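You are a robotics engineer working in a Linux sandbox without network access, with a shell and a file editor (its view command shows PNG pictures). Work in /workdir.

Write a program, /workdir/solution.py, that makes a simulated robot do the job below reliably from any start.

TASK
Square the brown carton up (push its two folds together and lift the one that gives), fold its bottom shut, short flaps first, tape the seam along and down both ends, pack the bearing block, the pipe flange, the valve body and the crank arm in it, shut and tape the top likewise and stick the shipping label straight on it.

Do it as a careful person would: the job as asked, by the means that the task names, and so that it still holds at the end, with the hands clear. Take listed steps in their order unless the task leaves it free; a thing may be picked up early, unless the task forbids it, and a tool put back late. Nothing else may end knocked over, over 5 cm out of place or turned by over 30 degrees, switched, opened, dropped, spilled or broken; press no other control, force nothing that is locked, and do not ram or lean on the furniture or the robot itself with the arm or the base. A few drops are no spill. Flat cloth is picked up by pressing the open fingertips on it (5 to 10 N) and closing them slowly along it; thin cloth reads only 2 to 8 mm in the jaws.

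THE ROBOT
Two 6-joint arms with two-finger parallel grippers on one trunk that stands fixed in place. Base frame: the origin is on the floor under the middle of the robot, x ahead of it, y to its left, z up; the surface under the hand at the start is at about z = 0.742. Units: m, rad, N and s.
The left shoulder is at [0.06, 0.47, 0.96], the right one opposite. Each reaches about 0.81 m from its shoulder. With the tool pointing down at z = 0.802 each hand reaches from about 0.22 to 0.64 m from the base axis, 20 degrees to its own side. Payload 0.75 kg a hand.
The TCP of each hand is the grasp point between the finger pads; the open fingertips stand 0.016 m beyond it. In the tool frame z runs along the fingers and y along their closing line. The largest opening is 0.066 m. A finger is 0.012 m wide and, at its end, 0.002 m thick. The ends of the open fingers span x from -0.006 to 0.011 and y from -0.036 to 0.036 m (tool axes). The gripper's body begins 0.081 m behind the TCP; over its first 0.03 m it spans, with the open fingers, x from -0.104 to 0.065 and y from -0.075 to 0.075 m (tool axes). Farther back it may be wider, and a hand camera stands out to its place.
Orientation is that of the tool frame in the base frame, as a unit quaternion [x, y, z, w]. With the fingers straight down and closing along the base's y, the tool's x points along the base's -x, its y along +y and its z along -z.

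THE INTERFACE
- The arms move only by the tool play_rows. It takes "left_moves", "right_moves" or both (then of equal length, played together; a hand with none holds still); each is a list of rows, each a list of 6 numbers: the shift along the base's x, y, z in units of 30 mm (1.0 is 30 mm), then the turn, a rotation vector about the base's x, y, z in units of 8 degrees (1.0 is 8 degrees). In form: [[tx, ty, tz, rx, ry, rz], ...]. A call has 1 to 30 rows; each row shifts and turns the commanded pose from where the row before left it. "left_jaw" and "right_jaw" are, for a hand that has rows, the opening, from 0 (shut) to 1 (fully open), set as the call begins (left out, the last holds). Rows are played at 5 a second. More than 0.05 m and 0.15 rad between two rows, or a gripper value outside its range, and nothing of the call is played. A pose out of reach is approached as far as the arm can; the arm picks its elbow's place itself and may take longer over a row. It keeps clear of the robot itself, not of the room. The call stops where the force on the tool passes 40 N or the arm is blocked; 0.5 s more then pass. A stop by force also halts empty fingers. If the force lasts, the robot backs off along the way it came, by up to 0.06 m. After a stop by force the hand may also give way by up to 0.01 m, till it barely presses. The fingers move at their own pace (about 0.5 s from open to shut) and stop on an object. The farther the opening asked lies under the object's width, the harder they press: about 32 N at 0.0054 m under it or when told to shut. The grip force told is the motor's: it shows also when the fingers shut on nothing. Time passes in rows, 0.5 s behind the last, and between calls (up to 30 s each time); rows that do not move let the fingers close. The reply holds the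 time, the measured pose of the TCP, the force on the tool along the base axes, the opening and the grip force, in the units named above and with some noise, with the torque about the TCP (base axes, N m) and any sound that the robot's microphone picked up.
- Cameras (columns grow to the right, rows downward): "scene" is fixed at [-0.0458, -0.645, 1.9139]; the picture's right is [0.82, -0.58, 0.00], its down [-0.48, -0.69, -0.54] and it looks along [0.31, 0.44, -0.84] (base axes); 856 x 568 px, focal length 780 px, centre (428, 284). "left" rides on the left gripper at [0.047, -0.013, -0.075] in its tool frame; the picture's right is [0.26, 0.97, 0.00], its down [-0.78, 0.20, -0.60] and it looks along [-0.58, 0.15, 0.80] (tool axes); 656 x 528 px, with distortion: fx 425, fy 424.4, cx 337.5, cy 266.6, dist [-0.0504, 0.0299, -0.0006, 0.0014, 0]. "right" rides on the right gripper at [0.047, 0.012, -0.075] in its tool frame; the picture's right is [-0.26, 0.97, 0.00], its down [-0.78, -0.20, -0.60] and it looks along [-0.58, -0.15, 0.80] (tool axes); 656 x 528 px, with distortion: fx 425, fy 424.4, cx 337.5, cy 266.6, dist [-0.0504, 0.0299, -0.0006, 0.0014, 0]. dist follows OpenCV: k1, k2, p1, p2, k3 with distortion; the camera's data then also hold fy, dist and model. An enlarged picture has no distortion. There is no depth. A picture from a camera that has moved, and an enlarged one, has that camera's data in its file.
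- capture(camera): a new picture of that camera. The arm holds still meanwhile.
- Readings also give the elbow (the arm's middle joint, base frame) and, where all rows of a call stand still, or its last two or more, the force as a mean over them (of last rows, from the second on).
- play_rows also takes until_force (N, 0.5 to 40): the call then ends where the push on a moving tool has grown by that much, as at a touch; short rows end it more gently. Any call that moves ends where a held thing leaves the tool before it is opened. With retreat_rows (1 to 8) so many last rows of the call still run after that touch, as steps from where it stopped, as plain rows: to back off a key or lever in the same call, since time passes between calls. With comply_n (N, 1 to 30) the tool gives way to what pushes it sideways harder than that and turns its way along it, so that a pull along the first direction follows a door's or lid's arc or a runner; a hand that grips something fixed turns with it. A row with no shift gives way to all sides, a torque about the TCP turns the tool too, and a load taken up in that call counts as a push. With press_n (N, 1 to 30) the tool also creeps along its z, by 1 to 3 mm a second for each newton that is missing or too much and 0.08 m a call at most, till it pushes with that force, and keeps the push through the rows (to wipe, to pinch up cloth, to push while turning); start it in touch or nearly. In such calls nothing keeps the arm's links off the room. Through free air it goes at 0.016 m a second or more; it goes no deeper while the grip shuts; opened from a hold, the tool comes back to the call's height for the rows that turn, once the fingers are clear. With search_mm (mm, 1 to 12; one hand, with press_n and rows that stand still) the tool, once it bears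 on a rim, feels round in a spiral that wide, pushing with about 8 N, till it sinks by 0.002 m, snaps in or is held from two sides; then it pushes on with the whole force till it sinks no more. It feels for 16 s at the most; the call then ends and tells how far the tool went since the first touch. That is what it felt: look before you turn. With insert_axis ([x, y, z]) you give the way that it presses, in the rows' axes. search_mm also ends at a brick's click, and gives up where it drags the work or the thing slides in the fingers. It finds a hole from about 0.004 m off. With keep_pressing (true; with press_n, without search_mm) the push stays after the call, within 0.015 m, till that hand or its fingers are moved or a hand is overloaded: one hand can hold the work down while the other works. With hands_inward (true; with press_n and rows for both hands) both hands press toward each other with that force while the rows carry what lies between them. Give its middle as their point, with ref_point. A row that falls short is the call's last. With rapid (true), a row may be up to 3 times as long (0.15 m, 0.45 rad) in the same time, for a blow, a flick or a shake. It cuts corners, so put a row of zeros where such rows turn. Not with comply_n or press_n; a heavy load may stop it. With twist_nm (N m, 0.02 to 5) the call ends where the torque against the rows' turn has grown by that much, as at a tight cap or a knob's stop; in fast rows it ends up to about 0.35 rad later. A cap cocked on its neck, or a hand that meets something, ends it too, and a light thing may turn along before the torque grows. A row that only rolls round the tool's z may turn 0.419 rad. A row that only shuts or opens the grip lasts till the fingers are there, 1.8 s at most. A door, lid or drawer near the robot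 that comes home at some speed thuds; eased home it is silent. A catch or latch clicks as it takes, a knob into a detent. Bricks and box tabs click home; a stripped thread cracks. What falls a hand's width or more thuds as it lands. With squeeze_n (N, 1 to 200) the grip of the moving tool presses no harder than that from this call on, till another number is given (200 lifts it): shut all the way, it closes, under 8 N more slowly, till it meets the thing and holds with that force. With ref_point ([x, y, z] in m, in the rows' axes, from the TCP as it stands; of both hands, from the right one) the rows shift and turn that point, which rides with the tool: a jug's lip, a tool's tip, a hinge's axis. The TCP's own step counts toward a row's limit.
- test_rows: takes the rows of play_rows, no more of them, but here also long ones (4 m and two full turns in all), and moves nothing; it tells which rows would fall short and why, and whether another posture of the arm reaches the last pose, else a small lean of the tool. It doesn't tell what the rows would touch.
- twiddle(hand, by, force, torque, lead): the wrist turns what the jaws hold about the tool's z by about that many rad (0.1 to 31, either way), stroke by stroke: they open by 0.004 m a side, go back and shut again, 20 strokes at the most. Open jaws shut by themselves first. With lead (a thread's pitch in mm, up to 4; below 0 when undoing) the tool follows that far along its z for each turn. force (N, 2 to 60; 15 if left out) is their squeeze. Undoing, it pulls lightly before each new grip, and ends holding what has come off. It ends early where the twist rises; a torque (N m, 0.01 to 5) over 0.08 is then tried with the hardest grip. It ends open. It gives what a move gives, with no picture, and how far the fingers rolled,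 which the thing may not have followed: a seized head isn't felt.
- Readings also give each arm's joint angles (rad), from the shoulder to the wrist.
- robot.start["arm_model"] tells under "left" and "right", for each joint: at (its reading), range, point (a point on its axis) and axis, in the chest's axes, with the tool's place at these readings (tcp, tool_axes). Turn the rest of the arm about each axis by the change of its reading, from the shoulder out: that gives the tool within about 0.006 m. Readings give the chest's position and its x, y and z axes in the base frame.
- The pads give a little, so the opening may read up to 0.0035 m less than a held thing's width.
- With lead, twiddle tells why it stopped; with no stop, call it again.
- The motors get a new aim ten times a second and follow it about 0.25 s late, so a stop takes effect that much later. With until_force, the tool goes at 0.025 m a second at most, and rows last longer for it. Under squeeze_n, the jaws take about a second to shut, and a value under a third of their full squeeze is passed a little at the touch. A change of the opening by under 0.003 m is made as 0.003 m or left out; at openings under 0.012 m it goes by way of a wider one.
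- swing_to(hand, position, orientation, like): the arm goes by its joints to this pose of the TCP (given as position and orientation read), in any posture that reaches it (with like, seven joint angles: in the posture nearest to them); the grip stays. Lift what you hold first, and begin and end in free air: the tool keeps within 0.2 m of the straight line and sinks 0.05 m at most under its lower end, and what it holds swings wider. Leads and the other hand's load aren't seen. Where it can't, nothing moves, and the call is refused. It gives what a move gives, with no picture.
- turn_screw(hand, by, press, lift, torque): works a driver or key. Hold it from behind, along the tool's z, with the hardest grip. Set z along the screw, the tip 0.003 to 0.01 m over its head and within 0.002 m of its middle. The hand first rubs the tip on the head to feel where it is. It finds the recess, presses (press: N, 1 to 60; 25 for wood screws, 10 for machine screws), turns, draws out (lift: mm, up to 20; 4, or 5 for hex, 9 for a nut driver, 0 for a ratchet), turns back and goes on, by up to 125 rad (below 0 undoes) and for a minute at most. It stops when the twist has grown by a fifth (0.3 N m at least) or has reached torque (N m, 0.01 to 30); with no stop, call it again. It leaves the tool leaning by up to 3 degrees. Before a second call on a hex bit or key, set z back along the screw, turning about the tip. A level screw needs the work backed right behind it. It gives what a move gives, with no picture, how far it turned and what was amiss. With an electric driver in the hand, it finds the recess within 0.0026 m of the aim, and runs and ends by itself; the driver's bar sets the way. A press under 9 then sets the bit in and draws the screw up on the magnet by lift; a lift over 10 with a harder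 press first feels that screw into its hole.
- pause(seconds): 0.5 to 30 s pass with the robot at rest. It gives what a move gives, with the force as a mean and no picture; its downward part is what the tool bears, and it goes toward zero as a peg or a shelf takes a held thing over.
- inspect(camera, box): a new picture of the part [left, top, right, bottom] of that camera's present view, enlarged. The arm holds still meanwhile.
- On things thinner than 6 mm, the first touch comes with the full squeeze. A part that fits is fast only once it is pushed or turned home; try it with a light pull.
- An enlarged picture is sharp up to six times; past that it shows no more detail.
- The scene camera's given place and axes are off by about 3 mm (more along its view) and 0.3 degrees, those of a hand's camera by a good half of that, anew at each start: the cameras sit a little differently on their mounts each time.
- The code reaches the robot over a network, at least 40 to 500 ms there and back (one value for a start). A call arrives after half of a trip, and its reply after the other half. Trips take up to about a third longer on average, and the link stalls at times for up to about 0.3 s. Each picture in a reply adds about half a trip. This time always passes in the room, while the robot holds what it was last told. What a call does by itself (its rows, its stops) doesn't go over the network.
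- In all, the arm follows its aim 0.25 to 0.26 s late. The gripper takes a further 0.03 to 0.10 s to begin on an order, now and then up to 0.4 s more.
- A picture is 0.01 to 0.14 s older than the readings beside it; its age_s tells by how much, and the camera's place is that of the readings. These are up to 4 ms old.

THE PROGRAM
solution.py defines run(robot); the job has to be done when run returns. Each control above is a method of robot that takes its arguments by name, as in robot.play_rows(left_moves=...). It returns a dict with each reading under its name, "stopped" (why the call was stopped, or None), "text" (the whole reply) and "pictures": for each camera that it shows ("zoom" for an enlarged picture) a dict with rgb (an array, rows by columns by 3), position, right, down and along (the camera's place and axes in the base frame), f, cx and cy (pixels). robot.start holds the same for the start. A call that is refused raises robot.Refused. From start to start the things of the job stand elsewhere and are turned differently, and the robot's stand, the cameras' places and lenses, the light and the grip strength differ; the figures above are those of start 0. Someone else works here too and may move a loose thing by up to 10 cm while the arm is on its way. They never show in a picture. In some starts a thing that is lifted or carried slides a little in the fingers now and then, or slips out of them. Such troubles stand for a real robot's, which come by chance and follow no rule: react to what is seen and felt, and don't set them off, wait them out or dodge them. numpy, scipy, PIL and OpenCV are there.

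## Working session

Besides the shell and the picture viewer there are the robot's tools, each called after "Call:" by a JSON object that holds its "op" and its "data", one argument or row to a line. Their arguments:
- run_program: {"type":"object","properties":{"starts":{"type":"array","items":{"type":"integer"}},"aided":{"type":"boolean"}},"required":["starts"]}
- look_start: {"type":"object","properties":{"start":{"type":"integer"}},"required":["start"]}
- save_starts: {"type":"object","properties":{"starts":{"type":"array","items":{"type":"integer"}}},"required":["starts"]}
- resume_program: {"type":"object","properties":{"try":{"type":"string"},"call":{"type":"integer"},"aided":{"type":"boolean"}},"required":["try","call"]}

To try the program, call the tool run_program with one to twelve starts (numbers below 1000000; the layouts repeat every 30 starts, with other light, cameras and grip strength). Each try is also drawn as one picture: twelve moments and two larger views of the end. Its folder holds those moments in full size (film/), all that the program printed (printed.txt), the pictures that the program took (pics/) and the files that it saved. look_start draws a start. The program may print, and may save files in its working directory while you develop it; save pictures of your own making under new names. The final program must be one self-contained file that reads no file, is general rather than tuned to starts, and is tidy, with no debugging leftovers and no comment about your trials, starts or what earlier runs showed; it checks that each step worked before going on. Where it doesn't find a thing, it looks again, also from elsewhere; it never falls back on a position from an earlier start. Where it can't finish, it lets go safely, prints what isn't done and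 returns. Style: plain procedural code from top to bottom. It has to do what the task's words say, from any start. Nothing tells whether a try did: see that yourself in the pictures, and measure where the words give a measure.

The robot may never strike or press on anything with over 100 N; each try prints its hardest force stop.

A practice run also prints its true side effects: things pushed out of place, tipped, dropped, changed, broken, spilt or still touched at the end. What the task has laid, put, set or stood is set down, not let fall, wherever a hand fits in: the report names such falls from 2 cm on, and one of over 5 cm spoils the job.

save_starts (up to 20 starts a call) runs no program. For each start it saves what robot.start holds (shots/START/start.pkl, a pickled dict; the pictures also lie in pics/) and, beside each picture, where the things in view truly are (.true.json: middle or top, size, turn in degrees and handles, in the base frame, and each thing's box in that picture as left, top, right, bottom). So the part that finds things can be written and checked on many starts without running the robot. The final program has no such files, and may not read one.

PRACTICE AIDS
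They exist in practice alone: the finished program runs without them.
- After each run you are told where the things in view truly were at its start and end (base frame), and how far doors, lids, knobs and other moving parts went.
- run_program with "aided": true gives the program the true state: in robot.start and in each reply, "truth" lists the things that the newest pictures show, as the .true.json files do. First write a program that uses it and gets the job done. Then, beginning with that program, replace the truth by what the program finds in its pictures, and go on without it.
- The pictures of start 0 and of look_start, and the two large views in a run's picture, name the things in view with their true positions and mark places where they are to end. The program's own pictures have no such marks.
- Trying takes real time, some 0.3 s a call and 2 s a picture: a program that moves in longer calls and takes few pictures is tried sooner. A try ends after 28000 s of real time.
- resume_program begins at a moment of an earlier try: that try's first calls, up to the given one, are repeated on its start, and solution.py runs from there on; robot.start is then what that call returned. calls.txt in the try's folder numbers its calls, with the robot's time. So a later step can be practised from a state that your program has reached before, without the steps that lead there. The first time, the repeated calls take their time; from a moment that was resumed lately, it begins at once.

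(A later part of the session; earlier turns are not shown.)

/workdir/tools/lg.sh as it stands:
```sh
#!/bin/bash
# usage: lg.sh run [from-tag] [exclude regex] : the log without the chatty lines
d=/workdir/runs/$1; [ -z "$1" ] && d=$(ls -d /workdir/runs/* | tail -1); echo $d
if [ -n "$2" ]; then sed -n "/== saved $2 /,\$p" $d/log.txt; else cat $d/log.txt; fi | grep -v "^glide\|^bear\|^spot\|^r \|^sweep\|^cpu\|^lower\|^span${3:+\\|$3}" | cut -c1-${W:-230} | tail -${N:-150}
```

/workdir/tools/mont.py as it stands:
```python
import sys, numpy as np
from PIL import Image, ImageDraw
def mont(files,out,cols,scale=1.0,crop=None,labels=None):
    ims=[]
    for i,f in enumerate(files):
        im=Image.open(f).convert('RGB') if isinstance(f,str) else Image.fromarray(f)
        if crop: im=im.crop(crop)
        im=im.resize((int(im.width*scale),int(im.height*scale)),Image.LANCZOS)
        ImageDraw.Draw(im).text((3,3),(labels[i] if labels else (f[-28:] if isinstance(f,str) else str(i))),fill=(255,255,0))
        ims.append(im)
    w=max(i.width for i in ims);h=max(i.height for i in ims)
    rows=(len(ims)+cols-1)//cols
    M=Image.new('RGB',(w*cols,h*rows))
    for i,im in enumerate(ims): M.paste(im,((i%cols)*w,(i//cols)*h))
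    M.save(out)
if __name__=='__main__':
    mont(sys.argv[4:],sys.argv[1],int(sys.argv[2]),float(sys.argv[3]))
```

```bash
cd /workdir; tools/lg.sh | sed 's/ fbf=[0-9.]*//; s/ kbf=[0-9.]*//; s/ [lr]bf=[0-9.]*//g; s/ [lrk]w=[0-9.]*//g' | cut -c1-190
```

```text
/workdir/runs/098_start1
short plan 0.7576 [-21.2381, -1.1691, 245.364, 1.6055, -2.9815, 271.0, 2.8821, -13.4275, 66.0136, -2.248, -5.8834, 88.0] [0.0179, 0.0341]
above [0.383, 0.045, 0.794] -25.0 90 ftf=-44.3 ktf=-41.8
start [0.383, 0.045, 0.794] -25.0 90 ftf=-44.3 ktf=-41.8
bent [0.388, 0.043, 0.794] -25.0 90 ktf=-41.8 ltf=138.6 rtf=144.6
reached [[0.0172, 0.0228, 0.0258], [-0.0183, 0.0243, 0.0157]]
free [0.388, 0.043, 0.794] -26.0 90 ftf=-44.2 ktf=-41.8 ltf=83.9 rtf=87.9
carton is upright [0.3564, -0.03] [64.8, 92.3, -41.8, 75.7, -42.8, 79.7] 0.89
== saved short2 call 618 t 1012.3
long plan 1.0047 [-45.0, 180.0, 18.382, -40.9631, 5.6441] [0.0404, 0.0055]
above [0.388, 0.043, 0.794] -26.0 90 ftf=-44.2 ktf=-41.8 ltf=83.9 rtf=87.9
stopped stopped in row 1 (left hand): the force on the tool passed its limit a [['left', [0.3534, 0.1016, 0.8646], [-5.0742, 7.4373, -22.0594], [63.8275, 15.1834, 124.6756, -93.5067, 25.7831
start [0.391, 0.036, 0.794] -26.0 90 ftf=-61.9 ktf=-41.5 ltf=83.8 rtf=87.8
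stopped stopped in row 7 (left hand): the held thing left the tool; the comman [['left', [0.3412, 0.097, 0.8795], [3.6356, 5.7643, 7.6931], [65.2026, 12.3759, 122.3265, -75.4012, 26.2988, -7
right down [0.387, 0.035, 0.794] -20.0 90 ftf=-44.6 ktf=90.3 ltf=90 rtf=90
held [-6.6716, -2.588, 0.4822, -1.9169, 2.9964, -9.904]
held [0.387, 0.035, 0.794] -20.0 90 ftf=90.3 ktf=90.3 ltf=90 rtf=90
carton is upright [0.3622, -0.0409] [70.0, 92.5, 90.8, 85.9] 0.96
long [0.387, 0.034, 0.794] -20.0 90 ftf=90.3 ktf=90.3 ltf=90 rtf=90
== saved long2 call 659 t 1071.5
raise 0.4252
swung [0.387, 0.034, 0.794] -20.0 90 ftf=90.3 ktf=90.3 ltf=90 rtf=90
stood [0.387, 0.034, 0.794] -20.0 90 ftf=90.3 ktf=90.3 ltf=90 rtf=90
grip [-3.5921, -0.5561, 3.7484] [0.1274, -0.885, -0.3487] 39.8847 [[-0.5, 300, 139], [-0.9, 304, 147], [-0.0, 319, 145]]
grip [-3.7547, -0.2832, -0.041] [-0.1277, -0.6172, 0.044] 40.5022 [[-1.0, 344, 142], [-1.3, 334, 134], [-0.6, 314, 132]]
far [0.387, 0.034, 0.794] -20.0 90 ftf=90.3 ktf=90.3 ltf=90.1 rtf=90
grip [-2.8122, -0.2295, -0.4253] [0.0903, -2.7385, -0.7776] 43.2361 [[-2.9, 308, 154], [-3.1, 298, 143], [-2.7, 316, 160]]
middle [0.387, 0.034, 0.794] -20.0 90 ftf=90.3 ktf=90.3 ltf=90.1 rtf=90.1
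left off [0.387, 0.034, 0.794] -20.0 90 ftf=90.3 ktf=90.2 ltf=90 rtf=90.1
left on [0.387, 0.034, 0.794] -20.0 90 ftf=90.3 ktf=90.2 ltf=90 rtf=90.1
edge [0.387, 0.033, 0.794] -20.0 90 ftf=90.3 ktf=90.1 ltf=90 rtf=90
grip [-0.0932, -0.0806, 0.3258] [-0.5231, -0.0102, 0.8917] 43.2556 [[-0.9, 302, 110], [-13.9, 400, 104], [-0.0, 307, 113]]
near [0.387, 0.033, 0.794] -20.0 90 ftf=90.3 ktf=90 ltf=90 rtf=90
grip [0.5955, -0.2206, 0.053] [-0.4827, 0.8163, 1.9934] 42.4365 [[0.7, 320, 110], [-10.8, 378, 117], [0.8, 334, 116]]
off [0.387, 0.033, 0.794] -20.0 90 ftf=90.3 ktf=89.9 ltf=90 rtf=90
grip [0.4608, 0.1949, -1.1675] [0.9932, -12.2952, -1.3069] 54.7445 [[-10.8, 404, 153], [-12.3, 404, 154], [-10.2, 408, 145]]
lay 0.3726
nose [0.387, 0.033, 0.794] -20.0 90 ftf=90.3 ktf=89.9 ltf=90 rtf=90
laid [2.3413, -1.3291, -2.8758, 4.103, 2.4045, 2.3862]
laid [0.387, 0.033, 0.794] -20.0 90 ftf=90.3 ktf=89.9 ltf=90 rtf=90
carton is upright [0.3623, -0.0426] [70.1, 92.4, 85.5, 84.7] 0.9
taped [0.387, 0.033, 0.794] -20.0 90 ftf=90.3 ktf=89.9 ltf=90 rtf=90
end view -1 1.0129 [25.0, 104.5877, 273.9642] 0.2266 [1.0518, 1.8881, 1.8899]
end view 1 1.3256 [25.0, 0.0, 45.0] 0.25 [1.4456, 1.5148, 1.5]
taped True
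== saved tape2 call 776 t 1265.0
label grip 1.0 [1.0, 0.0, 0.0] [0.0, 0.0, 1.0]
open [0.387, 0.033, 0.794] -20.0 90 ftf=90.3 ktf=89.9 ltf=90 rtf=90
carton is upright [0.3622, -0.0423] [70.1, 92.4] 0.94
label fit [1.4264, 0.1455, 1.2692] [0.3804, 17.0198] [[106, 105]]
laid [0.387, 0.033, 0.794] -20.0 90 ftf=90.3 ktf=89.9 ltf=90 rtf=90
dab right [0.2079, 0.0, -0.9781]
carton is upright [0.3605, -0.0417] [70.5, 92.3] 0.84
label off [-0.0001, -0.0005, -0.012]
== saved label call 882 t 1432.4
```

```bash
cd /workdir; cp -r src tools/src_098
ls runs/098_start1 | tr '\n' ' '; grep stopped runs/098_start1/log.txt | cut -c1-420; cd runs/098_start1; python3 ../../tools/mont.py /tmp/m.png 3 0.7 s_*above.png s_*start.png s_*right*.png t_up.png $(ls f_*.png | tail -1) | tail -1
```

```text
box_up.pkl calls.txt f_001.png f_002.png f_003.png f_004.png f_005.png f_006.png f_007.png f_008.png f_009.png f_010.png f_011.png f_012.png f_013.png f_014.png f_015.png film film.png log.txt pics printed.txt s_055_above.png s_056_start.png s_057_bent.png s_058_free.png s_059_above.png s_060_start.png s_061_right down.png s_062_held.png s_063_long.png s_064_swung.png s_065_stood.png s_066_far.png s_067_middle.png s_068_left off.png s_069_left on.png s_070_edge.png s_071_near.png s_072_off.png s_073_nose.png s_074_laid.png s_075_taped.png s_076_open.png s_077_laid.png s_v_upa.png s_v_upb.png solution.py state_label.pkl state_long2.pkl state_short2.pkl state_tape2.pkl t_up.png view_upa.pkl view_upb.pkl stopped stopped in row 1 (left hand): the force on the tool passed its limit a [['left', [0.3534, 0.1016, 0.8646], [-5.0742, 7.4373, -22.0594], [63.8275, 15.1834, 124.6756, -93.5067, 25.7831, -56.2072], [-0.7, 1.8, 3.1]], ['right', [0.2416, -0.1438, 0.8775], [-0.5184, -0.7594, -1.2168], [43.4875, -0.1719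, 140.4893, 83.7091, 29.5073, -5.9015], [2.4, 2.8, 0.7]]]
stopped stopped in row 7 (left hand): the held thing left the tool; the comman [['left', [0.3412, 0.097, 0.8795], [3.6356, 5.7643, 7.6931], [65.2026, 12.3759, 122.3265, -75.4012, 26.2988, -75.9169], [-1.0, -0.3, 1.6]], ['right', [0.2896, -0.036, 0.8497], [1.0093, -3.2433, 0.3295], [50.7068, 19.8816, 116.8834, 80.787, 25.382, 2.6929], [-1.1, -2.0, 1.2]]]
```

View /tmp/m.png

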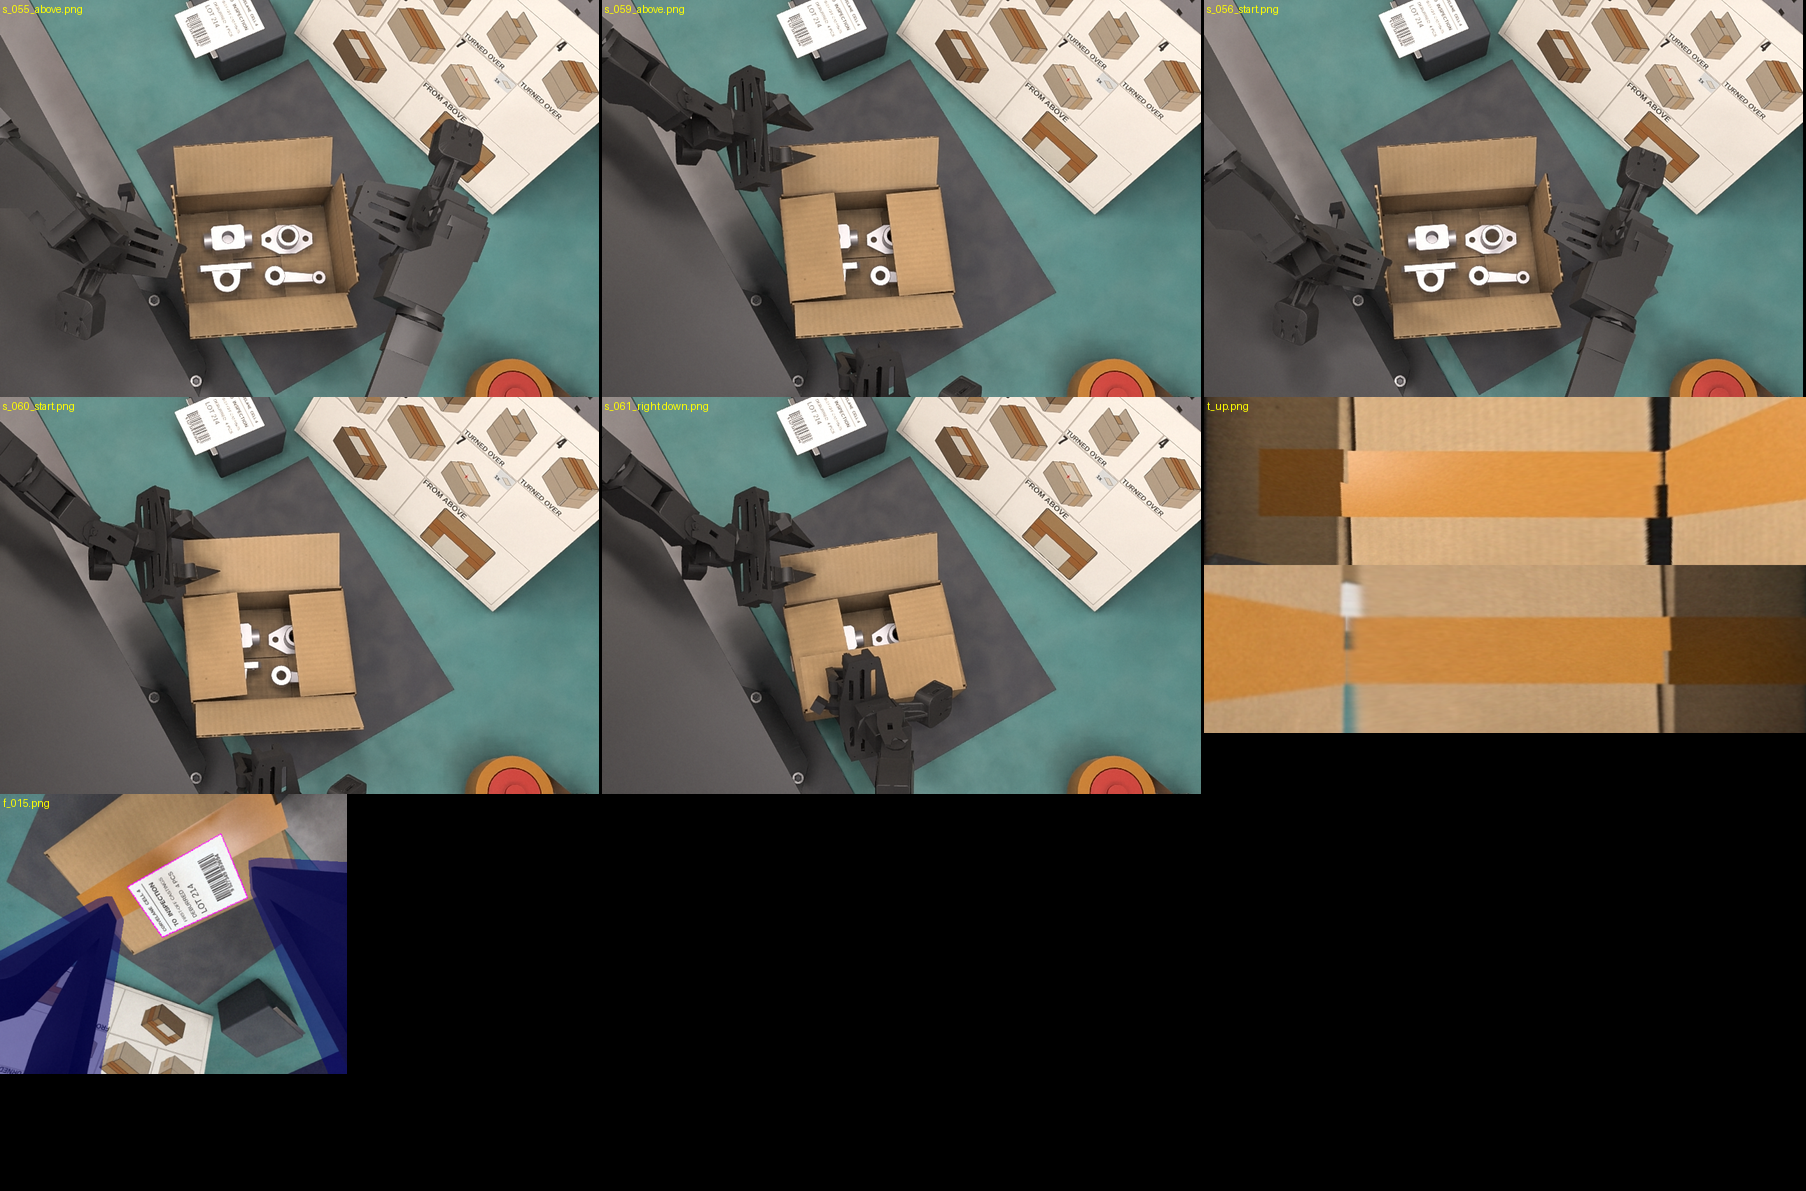

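```bash
cd /workdir; cat src/survey.py src/things.py
```

```text
from motion import *

# ---------------------------------------------------------------- the flat carton and the calibration

FLAT_FOLD = 2 * DEG
MAT_SIZE = vec(0.304, 0.423)
GRID_X, GRID_Y = np.arange(0.10, 0.80, 0.004), np.arange(-0.55, 0.45, 0.004)


def lying(x, y, yaw):
    """The carton on its front wall; at yaw 0 its top flaps point away from the robot."""
    return pose((x, y, MAT_Z + BOARD), rz(yaw - np.pi / 2))


def best_rectangle(score, size, yaws):
    """Middle, yaw and mean score of the rectangle that covers the most of a ground map."""
    best, cell = (-np.inf,), GRID_X[1] - GRID_X[0]
    reach_ = int(np.hypot(*size) / 2 / cell) + 1
    X, Y = np.mgrid[-reach_:reach_ + 1, -reach_:reach_ + 1] * cell
    for yaw in yaws:
        inside = (np.abs(X * np.cos(yaw) + Y * np.sin(yaw)) < size[0] / 2) & (np.abs(Y * np.cos(yaw) - X * np.sin(yaw)) < size[1] / 2)
        total = cv2.filter2D(score, -1, inside.astype(np.float32) / inside.sum(), borderType=cv2.BORDER_CONSTANT)
        i, j = np.unravel_index(np.argmax(total), total.shape)
        if total[i, j] > best[0]:
            best = (total[i, j], vec(GRID_X[i], GRID_Y[j]), yaw)
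    return best[1], best[2], best[0]


def mean_map(views, name, z):
    total, count = np.zeros((len(GRID_X), len(GRID_Y)), np.float32), 0
    for view in views:
        image, seen = ground_map(view, colour(view, name), z, GRID_X, GRID_Y)
        total, count = total + (2 * image - 1) * seen, count + seen
    return (total / np.maximum(count, 1)).astype(np.float32)


def flat_model(x):
    return [("card", carton_solids(lying(*x[:3]), FLAT_FOLD, {}))]


def guess_flat(views):
    middle, yaw, score = best_rectangle(mean_map(views, "card", 0.75), (0.25, 0.37), np.arange(-60, 61, 3) * DEG)
    return vec(*(middle + WIDTH / 2 * vec(-np.sin(yaw), np.cos(yaw))), yaw), score


def viewing_pose(hand, target, distance, R):
    """The pose with these axes at which the free part of the hand's picture is centred on the target."""
    s = SIDE[hand]
    return pose(target - R @ (unit(vec(-0.42, 0.08 * s, 0.88)) * distance + vec(0.047, -0.012 * s, -0.075)), R)


def survey_poses(hand, target):
    s, poses = SIDE[hand], []
    for tilt, towards, yaw, distance in ((15, 50, -75, 0.40), (35, 20, -100, 0.36), (10, 70, -25, 0.40), (40, 85, -40, 0.33),
                                         (25, 60, 25, 0.38), (20, 45, 70, 0.36)):
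        T = viewing_pose(hand, target, distance, leaning(tilt * DEG, -s * towards * DEG, np.pi / 2 + s * yaw * DEG))
        T[0, 3], T[2, 3] = np.clip(T[0, 3], 0.22, 0.5), max(T[2, 3], 0.92)
        while reach(hand, T) > 0.57:
            T = shifted(T, 0.01 * unit((shoulder(hand) - T[:3, 3]) * vec(1, 1, 0)))
        poses.append(T)
    return poses


def survey(S):
    """Find the flat carton and calibrate the cameras and the joints on it. Returns where its front wall lies."""
    travel(S, parked("left"), parked("right"), floor=0.9, jaws={hand: JAW for hand in HANDS})
    for _ in range(3):
        S["errors"], S["errors cov"] = np.zeros(len(ERRORS_SPREAD)), np.diag(ERRORS_SPREAD ** 2)
        travel(S, **{hand: survey_poses(hand, vec(0.43, -0.04, MAT_Z))[0] for hand in HANDS}, floor=0.9)
        rest(S)
        S["scene"] = look(S, "scene")
        x, score = guess_flat([S["scene"]] + [look(S, hand) for hand in HANDS])
        note("guess", x, score)
        middle = at(lying(*x), (WIDTH / 2, 0, 0))
        travel(S, parked("left"), parked("right"), floor=0.9)
        rest(S)
        views = [look_closely(S, middle + block((-0.2, -0.27, 0), (0.2, 0.27, 0)))]
        for hand in HANDS:
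            for T in survey_poses(hand, middle):
                travel(S, **{hand: T}, floor=0.88)
                rest(S)
                views.append(look(S, hand))
            travel(S, **{hand: parked(hand)}, floor=0.88)
        x, worst = calibrate(S, views, x)
        if worst > 0.45:
            break
    else:
        raise Trouble("the flat carton can't be made out")
    S["mat"] = best_rectangle(mean_map(views, "not bench", MAT_Z), MAT_SIZE, [0.0])[0]
    for hand in HANDS:
        resume_from_here(S, hand)
    return x


def calibrate(S, views, x):
    """Returns the carton's place and the share of its outline that agrees in the view that agrees least."""
    spread = S["errors cov"]
    x = fit_outlines(S, flat_model, x, (0.02, 0.02, 0.08), views, (50, 40, 30, 20, 12, 8, 5), 8, learn=True)[0]
    S["errors cov"] = spread
    x, _, counts = fit_outlines(S, flat_model, x, (0.02, 0.02, 0.08), views, (8, 5, 4, 4), learn=True)
    shares = (counts[:, 1] + 15) / (counts[:, 0] + 15)
    note("calibrated", x, np.round(shares, 2), S["errors"][6:12] / DEG, S["errors"][18:24] / DEG)
    return x, shares[1:].min()
from carton import *

# ---------------------------------------------------------------- the other things on the bench


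def chain(points, z, shut=True):
    """Lines through points given in mm, at a height."""
    p = np.column_stack([points, np.full(len(points), z)]) / 1000
    return np.stack([p, np.roll(p, -1, 0)], 1)[:len(p) - (not shut)]


def arc(x, y, radius, first=0, last=360):
    angles = np.linspace(first, last, max(3, int(abs(last - first) * min(radius, 15) / 200)) + 1) * DEG
    return np.column_stack([x + radius * np.cos(angles), y + radius * np.sin(angles)])


def ring(x, y, radius, z):
    return chain(arc(x, y, radius), z, False)


def hole(x, y, radius, z):
    return chain(arc(x, y, radius, 360, 0), z, False)


def mirrored(quarter):
    half = np.vstack([quarter, quarter[::-1] * vec(-1, 1)])
    return np.vstack([half, -half])


def shape(hand, lines, blocks, colour="pale"):
    return {"hand": hand, "colour": colour, "lines": np.vstack(lines), "solids": np.array([block(b[::2], b[1::2]) for b in blocks]) / 1000}


# Each thing's frame lies on the bench under its middle. Its lines are those of its upper faces; its blocks enclose it.
SHAPES = {
    "bearing block": shape("left", [chain([(20.5, 11.5), (37, 11.5), (37, 20.5), (-37, 20.5), (-37, 11.5), (-20.5, 11.5), *arc(0, -2, 18.5, 185, 355)], 27),
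                                    hole(0, -2, 10, 27)], [(-42, 42, 11, 21, 0, 28), (-20, 20, -21, 11, 0, 27)]),
    "valve body": shape("left", [chain(mirrored(vec((24, 14), (20, 18))), 34), hole(0, 0, 9, 34)], [(-24, 24, -18, 18, 0, 34), (-36, 36, -12, 12, 5, 29)]),
    "pipe flange": shape("right", [chain(mirrored(vec((38, 8), (12, 22))), 8), hole(28, 0, 4.5, 8), hole(-28, 0, 4.5, 8), hole(0, 0, 10, 32)],
                         [(-38, 38, -12, 12, 0, 8), (-22, 22, -21, 21, 0, 8), (-13, 13, -13, 13, 8, 32)]),
    "crank arm": shape("right", [chain(arc(-30.5, 0, 14.5, 40, 320), 24, False), hole(-30.5, 0, 7, 24), hole(35, 0, 4, 16),
                                 chain([(-17, -8.5), (26, -5.5), *arc(35, 0, 10, -135, 135), (26, 5.5), (-17, 8.5)], 16, False)],
                       [(-44, -17, -14, 14, 0, 24), (-17, 45, -10, 10, 0, 17)]),
    "tape gun": shape("right", [ring(35.5, 9.2, 37, 54), chain([(-30, -7), (-153, -7), (-153, -29), (-30, -29)], 43, False)],
                      [(-154, -20, -29, -7, 0, 46), (-20, 90, -45, 63, 0, 58), (90, 154, -62, 0, 0, 54)], "red"),
    "label": shape("left", [chain(mirrored(vec((57, 38))), 75)], [(-33, 86, -60, 60, 0, 75), (-57, -33, -38, 38, 72, 76)]),
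}
PARTS = ("bearing block", "valve body", "pipe flange", "crank arm")


def thing_frame(x, y, yaw, z=TABLE_Z):
    return pose((x, y, z), rz(yaw))


def search_thing(view, name, z, xs, ys):
    """The place and turn at which a thing's lines best match the edges in a view, and how well."""
    lines, cell = SHAPES[name]["lines"], xs[1] - xs[0]
    counts = np.maximum(np.round(np.linalg.norm(lines[:, 1] - lines[:, 0], axis=1) / cell), 1).astype(int)
    points = np.vstack([a + (np.arange(n)[:, None] + 0.5) / n * (b - a) for (a, b), n in zip(lines, counts)])
    inward = np.repeat([unit(np.cross(EZ, b - a)) for a, b in lines], counts, 0)
    image, slopes = cv2.GaussianBlur(colour(view, SHAPES[name]["colour"]), (0, 0), 1.2), {}
    for level in np.unique(points[:, 2].round(4)):
        laid, seen = ground_map(view, image, z + level, xs, ys)
        slope = np.array(np.gradient(laid)) * cv2.erode(seen.astype(np.uint8), np.ones((3, 3), np.uint8))
        slopes[level] = (slope / np.hypot(np.hypot(*slope), 0.08)).astype(np.float32)
    half, best = int(np.abs(points[:, :2]).max() * 1.45 / cell) + 1, (-1.0, None)
    for yaw in np.arange(-np.pi, np.pi, 2.2 / half * 1.45):
        cells, ways, total = np.round(points @ rz(yaw).T / cell).astype(int) + half, inward @ rz(yaw).T, 0.0
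        for level, slope in slopes.items():
            own = points[:, 2].round(4) == level
            for k in (0, 1):
                kernel = np.zeros((2 * half + 1,) * 2, np.float32)
                np.add.at(kernel, (cells[own, 0], cells[own, 1]), ways[own, k] / len(points))
                total = total + cv2.filter2D(slope[k], -1, kernel, borderType=cv2.BORDER_CONSTANT)
        i, j = np.unravel_index(np.argmax(total), total.shape)
        if total[i, j] > best[0]:
            best = (total[i, j], vec(xs[i], ys[j], yaw))
    return best[1], best[0]


def fit_thing(S, views, name, place, z=TABLE_Z):
    """A thing's frame fitted from a first guess, and the share of its lines that agrees."""
    def model(x):
        return [(SHAPES[name]["colour"], at(thing_frame(*x, z), SHAPES[name]["lines"]))]

    x, _, counts = fit_outlines(S, model, place, (0.01, 0.01, 0.2), views, (9, 6, 4, 3), 4)
    show_fit(views, model(x))
    return thing_frame(*x, z), counts[:, 1].sum() / max(counts[:, 0].sum(), 25)


def overhead(hand, target, distance, swing=0.0):
    """A pose from which the hand's camera looks down on the target, as steeply as the arm's reach allows."""
    bearing = bearing_of(target - shoulder(hand))
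    poses = (viewing_pose(hand, target, distance, leaning(tilt * DEG, bearing, bearing + swing + np.pi / 2)) for tilt in range(-15, 40, 5))
    return best_of(poses, lambda T: ease(hand, [T])[0] / 0.4)[0]


def spot(S, view, name, middle, span, z=TABLE_Z):
    """The frame of a thing that this view shows within a span of the middle, or None."""
    xs, ys = (np.arange(c - span, c + span, 0.002) for c in middle[:2])
    place, score = search_thing(view, name, z, xs, ys)
    frame, share = fit_thing(S, [view], name, place, z) if score > 0.5 else (None, 0.0)
    note("spot", name, place, score, share)
    if score + share < 1.35:
        return None
    return frame @ pose(R=rz(np.pi)) if name == "label" and frame[0, 0] < 0 else frame


def remember(S, name, frame):
    S["things"][name], S["solids"][name] = frame, at(frame, SHAPES[name]["solids"])


def scan(S, names):
    """Look over the bench from one place after another till all these things are seen; returns those that weren't."""
    names = list(names)
    for x, y, swing in ((0.42, 0.37, 0), (0.30, 0.28, 25), (0.32, 0.50, 0), (0.52, 0.28, -25), (0.52, 0.52, 0), (0.42, 0.40, 70), (0.36, 0.16, 0)):
        targets = {hand: vec(x, y * SIDE[hand], TABLE_Z) for hand in HANDS if any(SHAPES[name]["hand"] == hand for name in names)}
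        if not targets:
            break
        travel(S, **{hand: overhead(hand, target, 0.42, SIDE[hand] * swing * DEG) for hand, target in targets.items()}, floor=1.0,
               jaws={hand: JAW for hand in targets})
        rest(S)
        views = {hand: look(S, hand) for hand in targets}
        for name in list(names):
            frame = spot(S, views[SHAPES[name]["hand"]], name, targets[SHAPES[name]["hand"]], 0.26)
            if frame is not None:
                remember(S, name, frame)
                names.remove(name)
    return names


def other_hand(hand):
    return HANDS[1 - HANDS.index(hand)]


def find_thing(S, name, distance):
    """Look at a thing from close by; where it isn't at its place, search the bench for it."""
    hand = SHAPES[name]["hand"]
    for _ in range(3):
        if name in S["things"]:
            middle = S["things"][name][:3, 3] + 0.02 * EZ
            travel(S, **{hand: overhead(hand, middle, distance)}, floor=0.97, jaws={hand: JAW})
            rest(S)
            frame = spot(S, look(S, hand), name, middle, 0.14)
            if frame is not None:
                remember(S, name, frame)
                if np.linalg.norm(frame[:2, 3] - middle[:2]) < 0.04:
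                    return frame
                continue
        if scan(S, [name]):
            break
    raise Trouble("the %s can't be found" % name)
```

```bash
cd /workdir; cat src/square.py
```

```text
from label import *

# ---------------------------------------------------------------- squaring up

FOLD_LIMIT = 135 * DEG
# Tilt, bearing of the fingers and bearing of their closing line, as the left hand turns out of the rising wall's way.
LEFT_TURNS = vec((25, 31, -14), (24, 45, 30), (19, 80, 65), (12, 90, 90)) * DEG


def wedge_point(grip):
    """The end of the outer finger's pad, with the jaws open: the wedge that takes a fold at its hinge line."""
    return vec(0.004, SIDE[grip["hand"]] * (-1 if grip["rolled"] else 1) * JAW / 2, 0.016)


def wedge(S, grip):
    return at(inv(grip["frame"]), at(tool(S, grip["hand"]), wedge_point(grip)))


def wedge_pose(grip, u, z, tilt, towards, closing, out=0.0):
    R = grip["frame"][:3, :3] @ ry(-SIDE[grip["hand"]] * out) @ leaning(tilt, towards, closing + (0.0 if grip["rolled"] else np.pi))
    return pose(at(grip["frame"], (u, grip["v"], z)) - R @ wedge_point(grip), R)


def upper_fold(left, fold):
    """Where the fold that gives lies, for the other one at u = left."""
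    return vec(left + LENGTH + WIDTH * np.cos(fold), BOARD + WIDTH * np.sin(fold))


def turn_poses(grip, u):
    return [wedge_pose(grip, u - back, 0.001, *turn) for turn, back in zip(LEFT_TURNS, (0, 0.002, 0.004, 0.004))]


def stop_pose(grip, u, z, fold):
    """The left hand as a stop at the lower fold, leaning away as far as the rising wall needs."""
    return wedge_pose(grip, u, z, *LEFT_TURNS[-1], max(0.0, fold - (42 if grip["rolled"] else 54) * DEG))


def lifting_pose(grip, u, z, fold=0.0):
    return wedge_pose(grip, u, z, 18 * DEG, np.pi, 0.0, max(0.0, fold - 60 * DEG) / 4)


def squaring_grips(frame):
    """Where along its fold each hand takes it, and the way round that suits its arm best."""
    grips = []
    for hand, v in (("left", np.clip(0.15 * frame[0, 0], -0.03, 0.03)), ("right", -0.03)):
        ways = [{"hand": hand, "frame": frame, "v": v, "rolled": rolled} for rolled in (False, True)]
        for grip in ways:
            if hand == "left":
                grip["poses"] = turn_poses(grip, -0.117) + [stop_pose(grip, u, 0.01, a * DEG) for u, a in ((-0.09, 55), (-0.06, 70), (-0.03, 84))]
            else:
                grip["poses"] = [lifting_pose(grip, *upper_fold(u, a * DEG), a * DEG) for u, a in ((-0.11, 0), (-0.02, 84), (-0.02, 135))]
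        grips.append(max(ways, key=lambda grip: ease(hand, grip["poses"])[0]))
    return grips


def squeeze_folds(S, low, high, fold, force, down=0.0):
    """Set both hands to push along the line between the two folds."""
    along = low["frame"][:3, :3] @ unit(np.insert(upper_fold(0, fold), 1, high["v"] - low["v"]))
    force = min(force, strongest_push(S, "right", along))
    S["push"] = {"left": min(0.7 * force, strongest_push(S, "left", along) * 0.8) * along * vec(1, 1, 0) - down * EZ, "right": -force * along}


def spare(S, low, high, fold):
    """By how much the wedges stand farther apart than the folds would at this angle."""
    span = np.linalg.norm(wedge(S, high) - wedge(S, low))
    return span - np.hypot(np.linalg.norm(upper_fold(0, fold) - (0, BOARD)), high["v"] - low["v"])


def slide_onto_fold(S, high, start, end, level):
    """Bring the right wedge in level, putting its height right on the way."""
    S["push"]["right"] = np.zeros(3)
    go(S, "right", lifting_pose(high, start, level), step=0.008)
    for u in np.arange(start - 0.005, end, -0.005):
        go(S, "right", lifting_pose(high, u, level), step=0.005)
        note("glide", wedge(S, high) * 1000, level * 1000)
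        S["bias"]["right"][2] += np.clip(0.55 * (level - wedge(S, high)[2]), -0.003, 0.003)


def break_open(S, low, high, mat):
    """Push the flat carton's folds together at their hinge lines and lift the right one. Returns whether it gave."""
    for height in (0.0092, 0.0078, 0.0106, 0.0092):
        stop = wedge(S, low)[0]
        slide_onto_fold(S, high, min(stop + 0.412, 0.292), stop + 0.366, mat + height)
        u, _, z = wedge(S, high)
        squeeze_folds(S, low, high, FLAT_FOLD, 18.0, 9.0)
        move(S, turn_poses(low, stop)[0], [lifting_pose(high, u, z)] * 3)
        before = spare(S, low, high, FLAT_FOLD)
        move(S, turn_poses(low, stop)[0], lifting_pose(high, u - 0.002, z + 0.028), step=0.004)
        shrunk = before - spare(S, low, high, FLAT_FOLD)
        note("lifted", height, S["push"]["right"], wedge(S, low) * 1000, wedge(S, high) * 1000, before * 1000, shrunk * 1000)
        peek(S, "lifted")
        if abs(before) < 0.008 and 0.001 < shrunk < 0.005:
            return True
        squeeze_folds(S, low, high, FLAT_FOLD, 3.0, 9.0)
        move(S, turn_poses(low, stop)[0], lifting_pose(high, u, z), step=0.005)
        if abs(before) > 0.008 or shrunk > 0.005:
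            break
    return False


def raise_walls(S, low, high, fold):
    """Go on pushing the folds together till the walls stand upright, shoving the carton clear of the left side's things."""
    stop = wedge(S, low)[0]
    over = wedge(S, high)[2] - upper_fold(0, fold)[1]

    def lifted(angle, shift=0.0):
        return lifting_pose(high, *upper_fold(stop + 0.005 + shift, angle) + (0, over), angle)

    before = spare(S, low, high, fold)
    squeeze_folds(S, low, high, 38 * DEG, 6.0, 4.0)
    move(S, stop_pose(low, stop, 0.001, 0.0), [lifted(a) for a in np.linspace(fold, 38 * DEG, 4)[1:]], step=0.006)
    note("38", wedge(S, low) * 1000, wedge(S, high) * 1000, before, spare(S, low, high, 38 * DEG))
    peek(S, "38")
    if abs(spare(S, low, high, 38 * DEG) - before) > 0.009:
        squeeze_folds(S, low, high, fold, 3.0, 4.0)
        move(S, stop_pose(low, stop, 0.001, 0.0), lifted(fold), step=0.008)
        return False
    squeeze_folds(S, low, high, 84 * DEG, 4.0)
    steps = [(a * DEG, 0.095 * (a - 38) / 46) for a in np.linspace(38, 84, 7)[1:]]
    move(S, [stop_pose(low, stop + shift, 0.007, a) for a, shift in steps], [lifted(a, shift) for a, shift in steps], step=0.008)
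    note("84", wedge(S, low) * 1000, wedge(S, high) * 1000)
    peek(S, "84")
    return True


def overbend(S, low, high):
    """The right wedge alone takes the creases as far as they go, since they spring back, and lets them return."""
    turn, corner, left = high["frame"][:3, :3], wedge(S, high), wedge(S, low)[0] + 0.008
    fold = np.arccos(np.clip((corner[0] - left - LENGTH) / WIDTH, -1, 1))
    over = corner[2] - upper_fold(left, fold)[1]

    def sweep(start, end, press, drive):
        radial = turn @ vec(np.cos(end), 0, np.sin(end))
        S["push"]["right"] = -press * radial + drive * np.cross(radial, turn[:, 1])
        go(S, "right", [lifting_pose(high, *upper_fold(left, a) + (0, over), a) for a in np.linspace(start, end, 5)[1:]], step=0.008)
        note("sweep", end / DEG, wedge(S, high) * 1000, S["reply"]["right_contact_force"])

    sweep(fold, 90 * DEG, 12.0, 1.5)
    S["push"]["left"] = np.zeros(3)
    go(S, "left", [shifted(S["aim"]["left"], k * turn @ vec(-0.04, 0, 0.07)) for k in (1, 3)])
    peek(S, "off")
    sweep(90 * DEG, 102 * DEG, 8.0, 1.5)
    sweep(102 * DEG, 116 * DEG, 1.0, 1.5)
    peek(S, "116")
    sweep(116 * DEG, FOLD_LIMIT, 0.0, 3.0)
    peek(S, "135")
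    rest(S, 30)
    peek(S, "135")
    sweep(FOLD_LIMIT, 95 * DEG, 0.0, 0.0)
    go(S, "right", [shifted(S["aim"]["right"], turn @ vec(0.06, 0, up)) for up in (0.002, 0.06)], step=0.012)
    peek(S, "free")


def push_square(S, T, fold):
    """One go at squaring the carton that lies at T with its walls at this angle."""
    low, high = squaring_grips(T @ pose((0, 0, -BOARD)))
    flat = fold < 8 * DEG
    left, corner = turn_poses(low, -LENGTH / 2 - 0.007)[0 if flat else -1], upper_fold(-LENGTH / 2, fold)
    right, up = lifting_pose(high, corner[0] + 0.032, 0.0 if flat else corner[1]), 0.10 * EZ
    travel(S, [shifted(left, up)] + low["poses"][0 if flat else 3:], [shifted(right, up)] + high["poses"], jaws={"left": JAW, "right": JAW})
    move(S, [shifted(left, 0.02 * EZ), shifted(left, 0.01 * EZ)], [shifted(right, 0.02 * EZ), shifted(right, 0.01 * EZ)], step=0.02)
    settle(S, "left")
    S["push"]["left"] = -9 * EZ
    go(S, "left", left, step=0.004)
    if flat:
        feel(S, "right", -EZ, 0.024)
        note("mat", wedge(S, high) * 1000)
        if not break_open(S, low, high, wedge(S, high)[2]):
            return
        fold = 12.5 * DEG
        squeeze_folds(S, low, high, fold, 10.0, 6.0)
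        move(S, turn_poses(low, wedge(S, low)[0])[1:], S["aim"]["right"], turn=0.1)
        peek(S, "spun")
    else:
        slide_onto_fold(S, high, corner[0] + 0.032, wedge(S, low)[0] + corner[0] + LENGTH / 2, corner[1] - 0.002)
    if raise_walls(S, low, high, fold):
        overbend(S, low, high)


def lying_box(x, fold, shift=0.0):
    """The lying carton whose front wall has this place, shifted along its length."""
    return carton_state("lying", *at(lying(*x), (shift + WIDTH / 2 * np.cos(fold), 0, 0))[:2], x[2], fold)


def front_place(box):
    return vec(*front_frame(box)[:2, 3], box["place"][2])


def squaring_ratings(S, x):
    """How well the flat carton lies there for squaring: on the mat, within both arms' reach and with room for the hands."""
    low, high = squaring_grips(lying(*x) @ pose((0, 0, -BOARD)))
    things, stop = obstacles(S), at(lying(*x), (-LENGTH / 2 - 0.007, low["v"], 0))
    return [ease("left", low["poses"])[0] / 0.55, ease("right", high["poses"])[0] / 0.7,
            *(MAT_SIZE / 2 - abs(stop[:2] - S["mat"])) / 0.012, (0.075 - abs(x[0] - S["mat"][0])) / 0.04,
            min(room_for(T, things, JAW) for T in (low["poses"][0], low["poses"][2], stop_pose(low, -0.117, 0.001, 0.0))) / 0.014,
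            room_for(lifting_pose(high, 0.285, 0.0), things, JAW) / 0.010, clearance(flat_model(x)[0][1], things) / 0.012]


def drag_flat(S, start, goal):
    """Press on the flat carton with both hands and slide it over the mat."""
    frames, steps = [blend(lying(*start), lying(*goal), s) for s in np.linspace(0, 1, 6)], {}
    for hand, u, z in (("left", -0.05, 0.005), ("right", 0.105, 0.008)):
        grips = [tip_pose(vec(u, 0, z), leaning(20 * DEG, (1 - SIDE[hand]) * np.pi / 2 + SIDE[hand] * aside * DEG, closing * DEG))
                 for aside in (30, 60, 0) for closing in (90, -90, 60, -120, 120, -60)]
        grip = best_of(grips, lambda grip: (SIDE[hand] * (0.0275 - at(grip, HAND_HULL)[:, 0])).min() / 0.01,
                       lambda grip: ease(hand, [F @ grip for F in frames[::5]])[0] / 0.5, lambda grip: min(room_over_bench(S, F @ grip) for F in frames[::5]) / 0.015)[0]
        pull = 1.2 * unit(at(frames[-1] @ grip, TIP) - at(frames[0] @ grip, TIP))
        steps[hand] = [(shifted(frames[0] @ grip, 0.015 * EZ), np.zeros(3))] + [(F @ grip, (k > 0) * pull - 5 * EZ) for k, F in enumerate(frames)] + [(frames[-1] @ grip, -2 * EZ)]
    come_to_flaps(S, steps, {hand: 0.0 for hand in HANDS}, 0.08)
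    bear_along(S, {hand: steps[hand][1:] for hand in HANDS}, most=2.5)
    withdraw(S, *HANDS)


def square_up(S):
    """Square the carton, after sliding it to where the hands have room, till its walls stay near upright."""
    box, drags = S["box"], 0
    for _ in range(9):
        x, flat = front_place(box), box["fold"] < 8 * DEG
        note("ratings", np.round(squaring_ratings(S, x), 2))
        if flat and drags < 3 and min(squaring_ratings(S, x)) < 0.65:
            starts = [x] + [vec(ahead, aside, yaw * DEG) for ahead in S["mat"][0] + vec(-0.02, 0.02) for aside in (-0.03, 0.0, 0.03) for yaw in (-5, 5, 15)]
            goal, score = climb(starts, (0.012, 0.012, 0.05), lambda place: squaring_ratings(S, place), rounds=70)
            note("drag", goal, score, np.round(squaring_ratings(S, goal), 2))
            if min(squaring_ratings(S, goal)) > min(squaring_ratings(S, x)) + 0.2:
                drag_flat(S, x, goal)
                box, drags = find_carton(S, lying_box(goal, FLAT_FOLD), box, fold_spread=0.01), drags + 1
                peek(S, "dragged")
                continue
        push_square(S, lying(*x), FLAT_FOLD if flat else box["fold"])
        withdraw(S, *HANDS)
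        box = find_carton(S, *(lying_box(x, fold * DEG, shift) for fold, shift in ((86, 0.095), (2, 0), (18, 0), (35, 0.04), (60, 0.08))), fold_spread=0.25)
        peek(S, "squared")
        if box["fold"] > 76 * DEG:
            return
    raise Trouble("the carton doesn't stay square")
```

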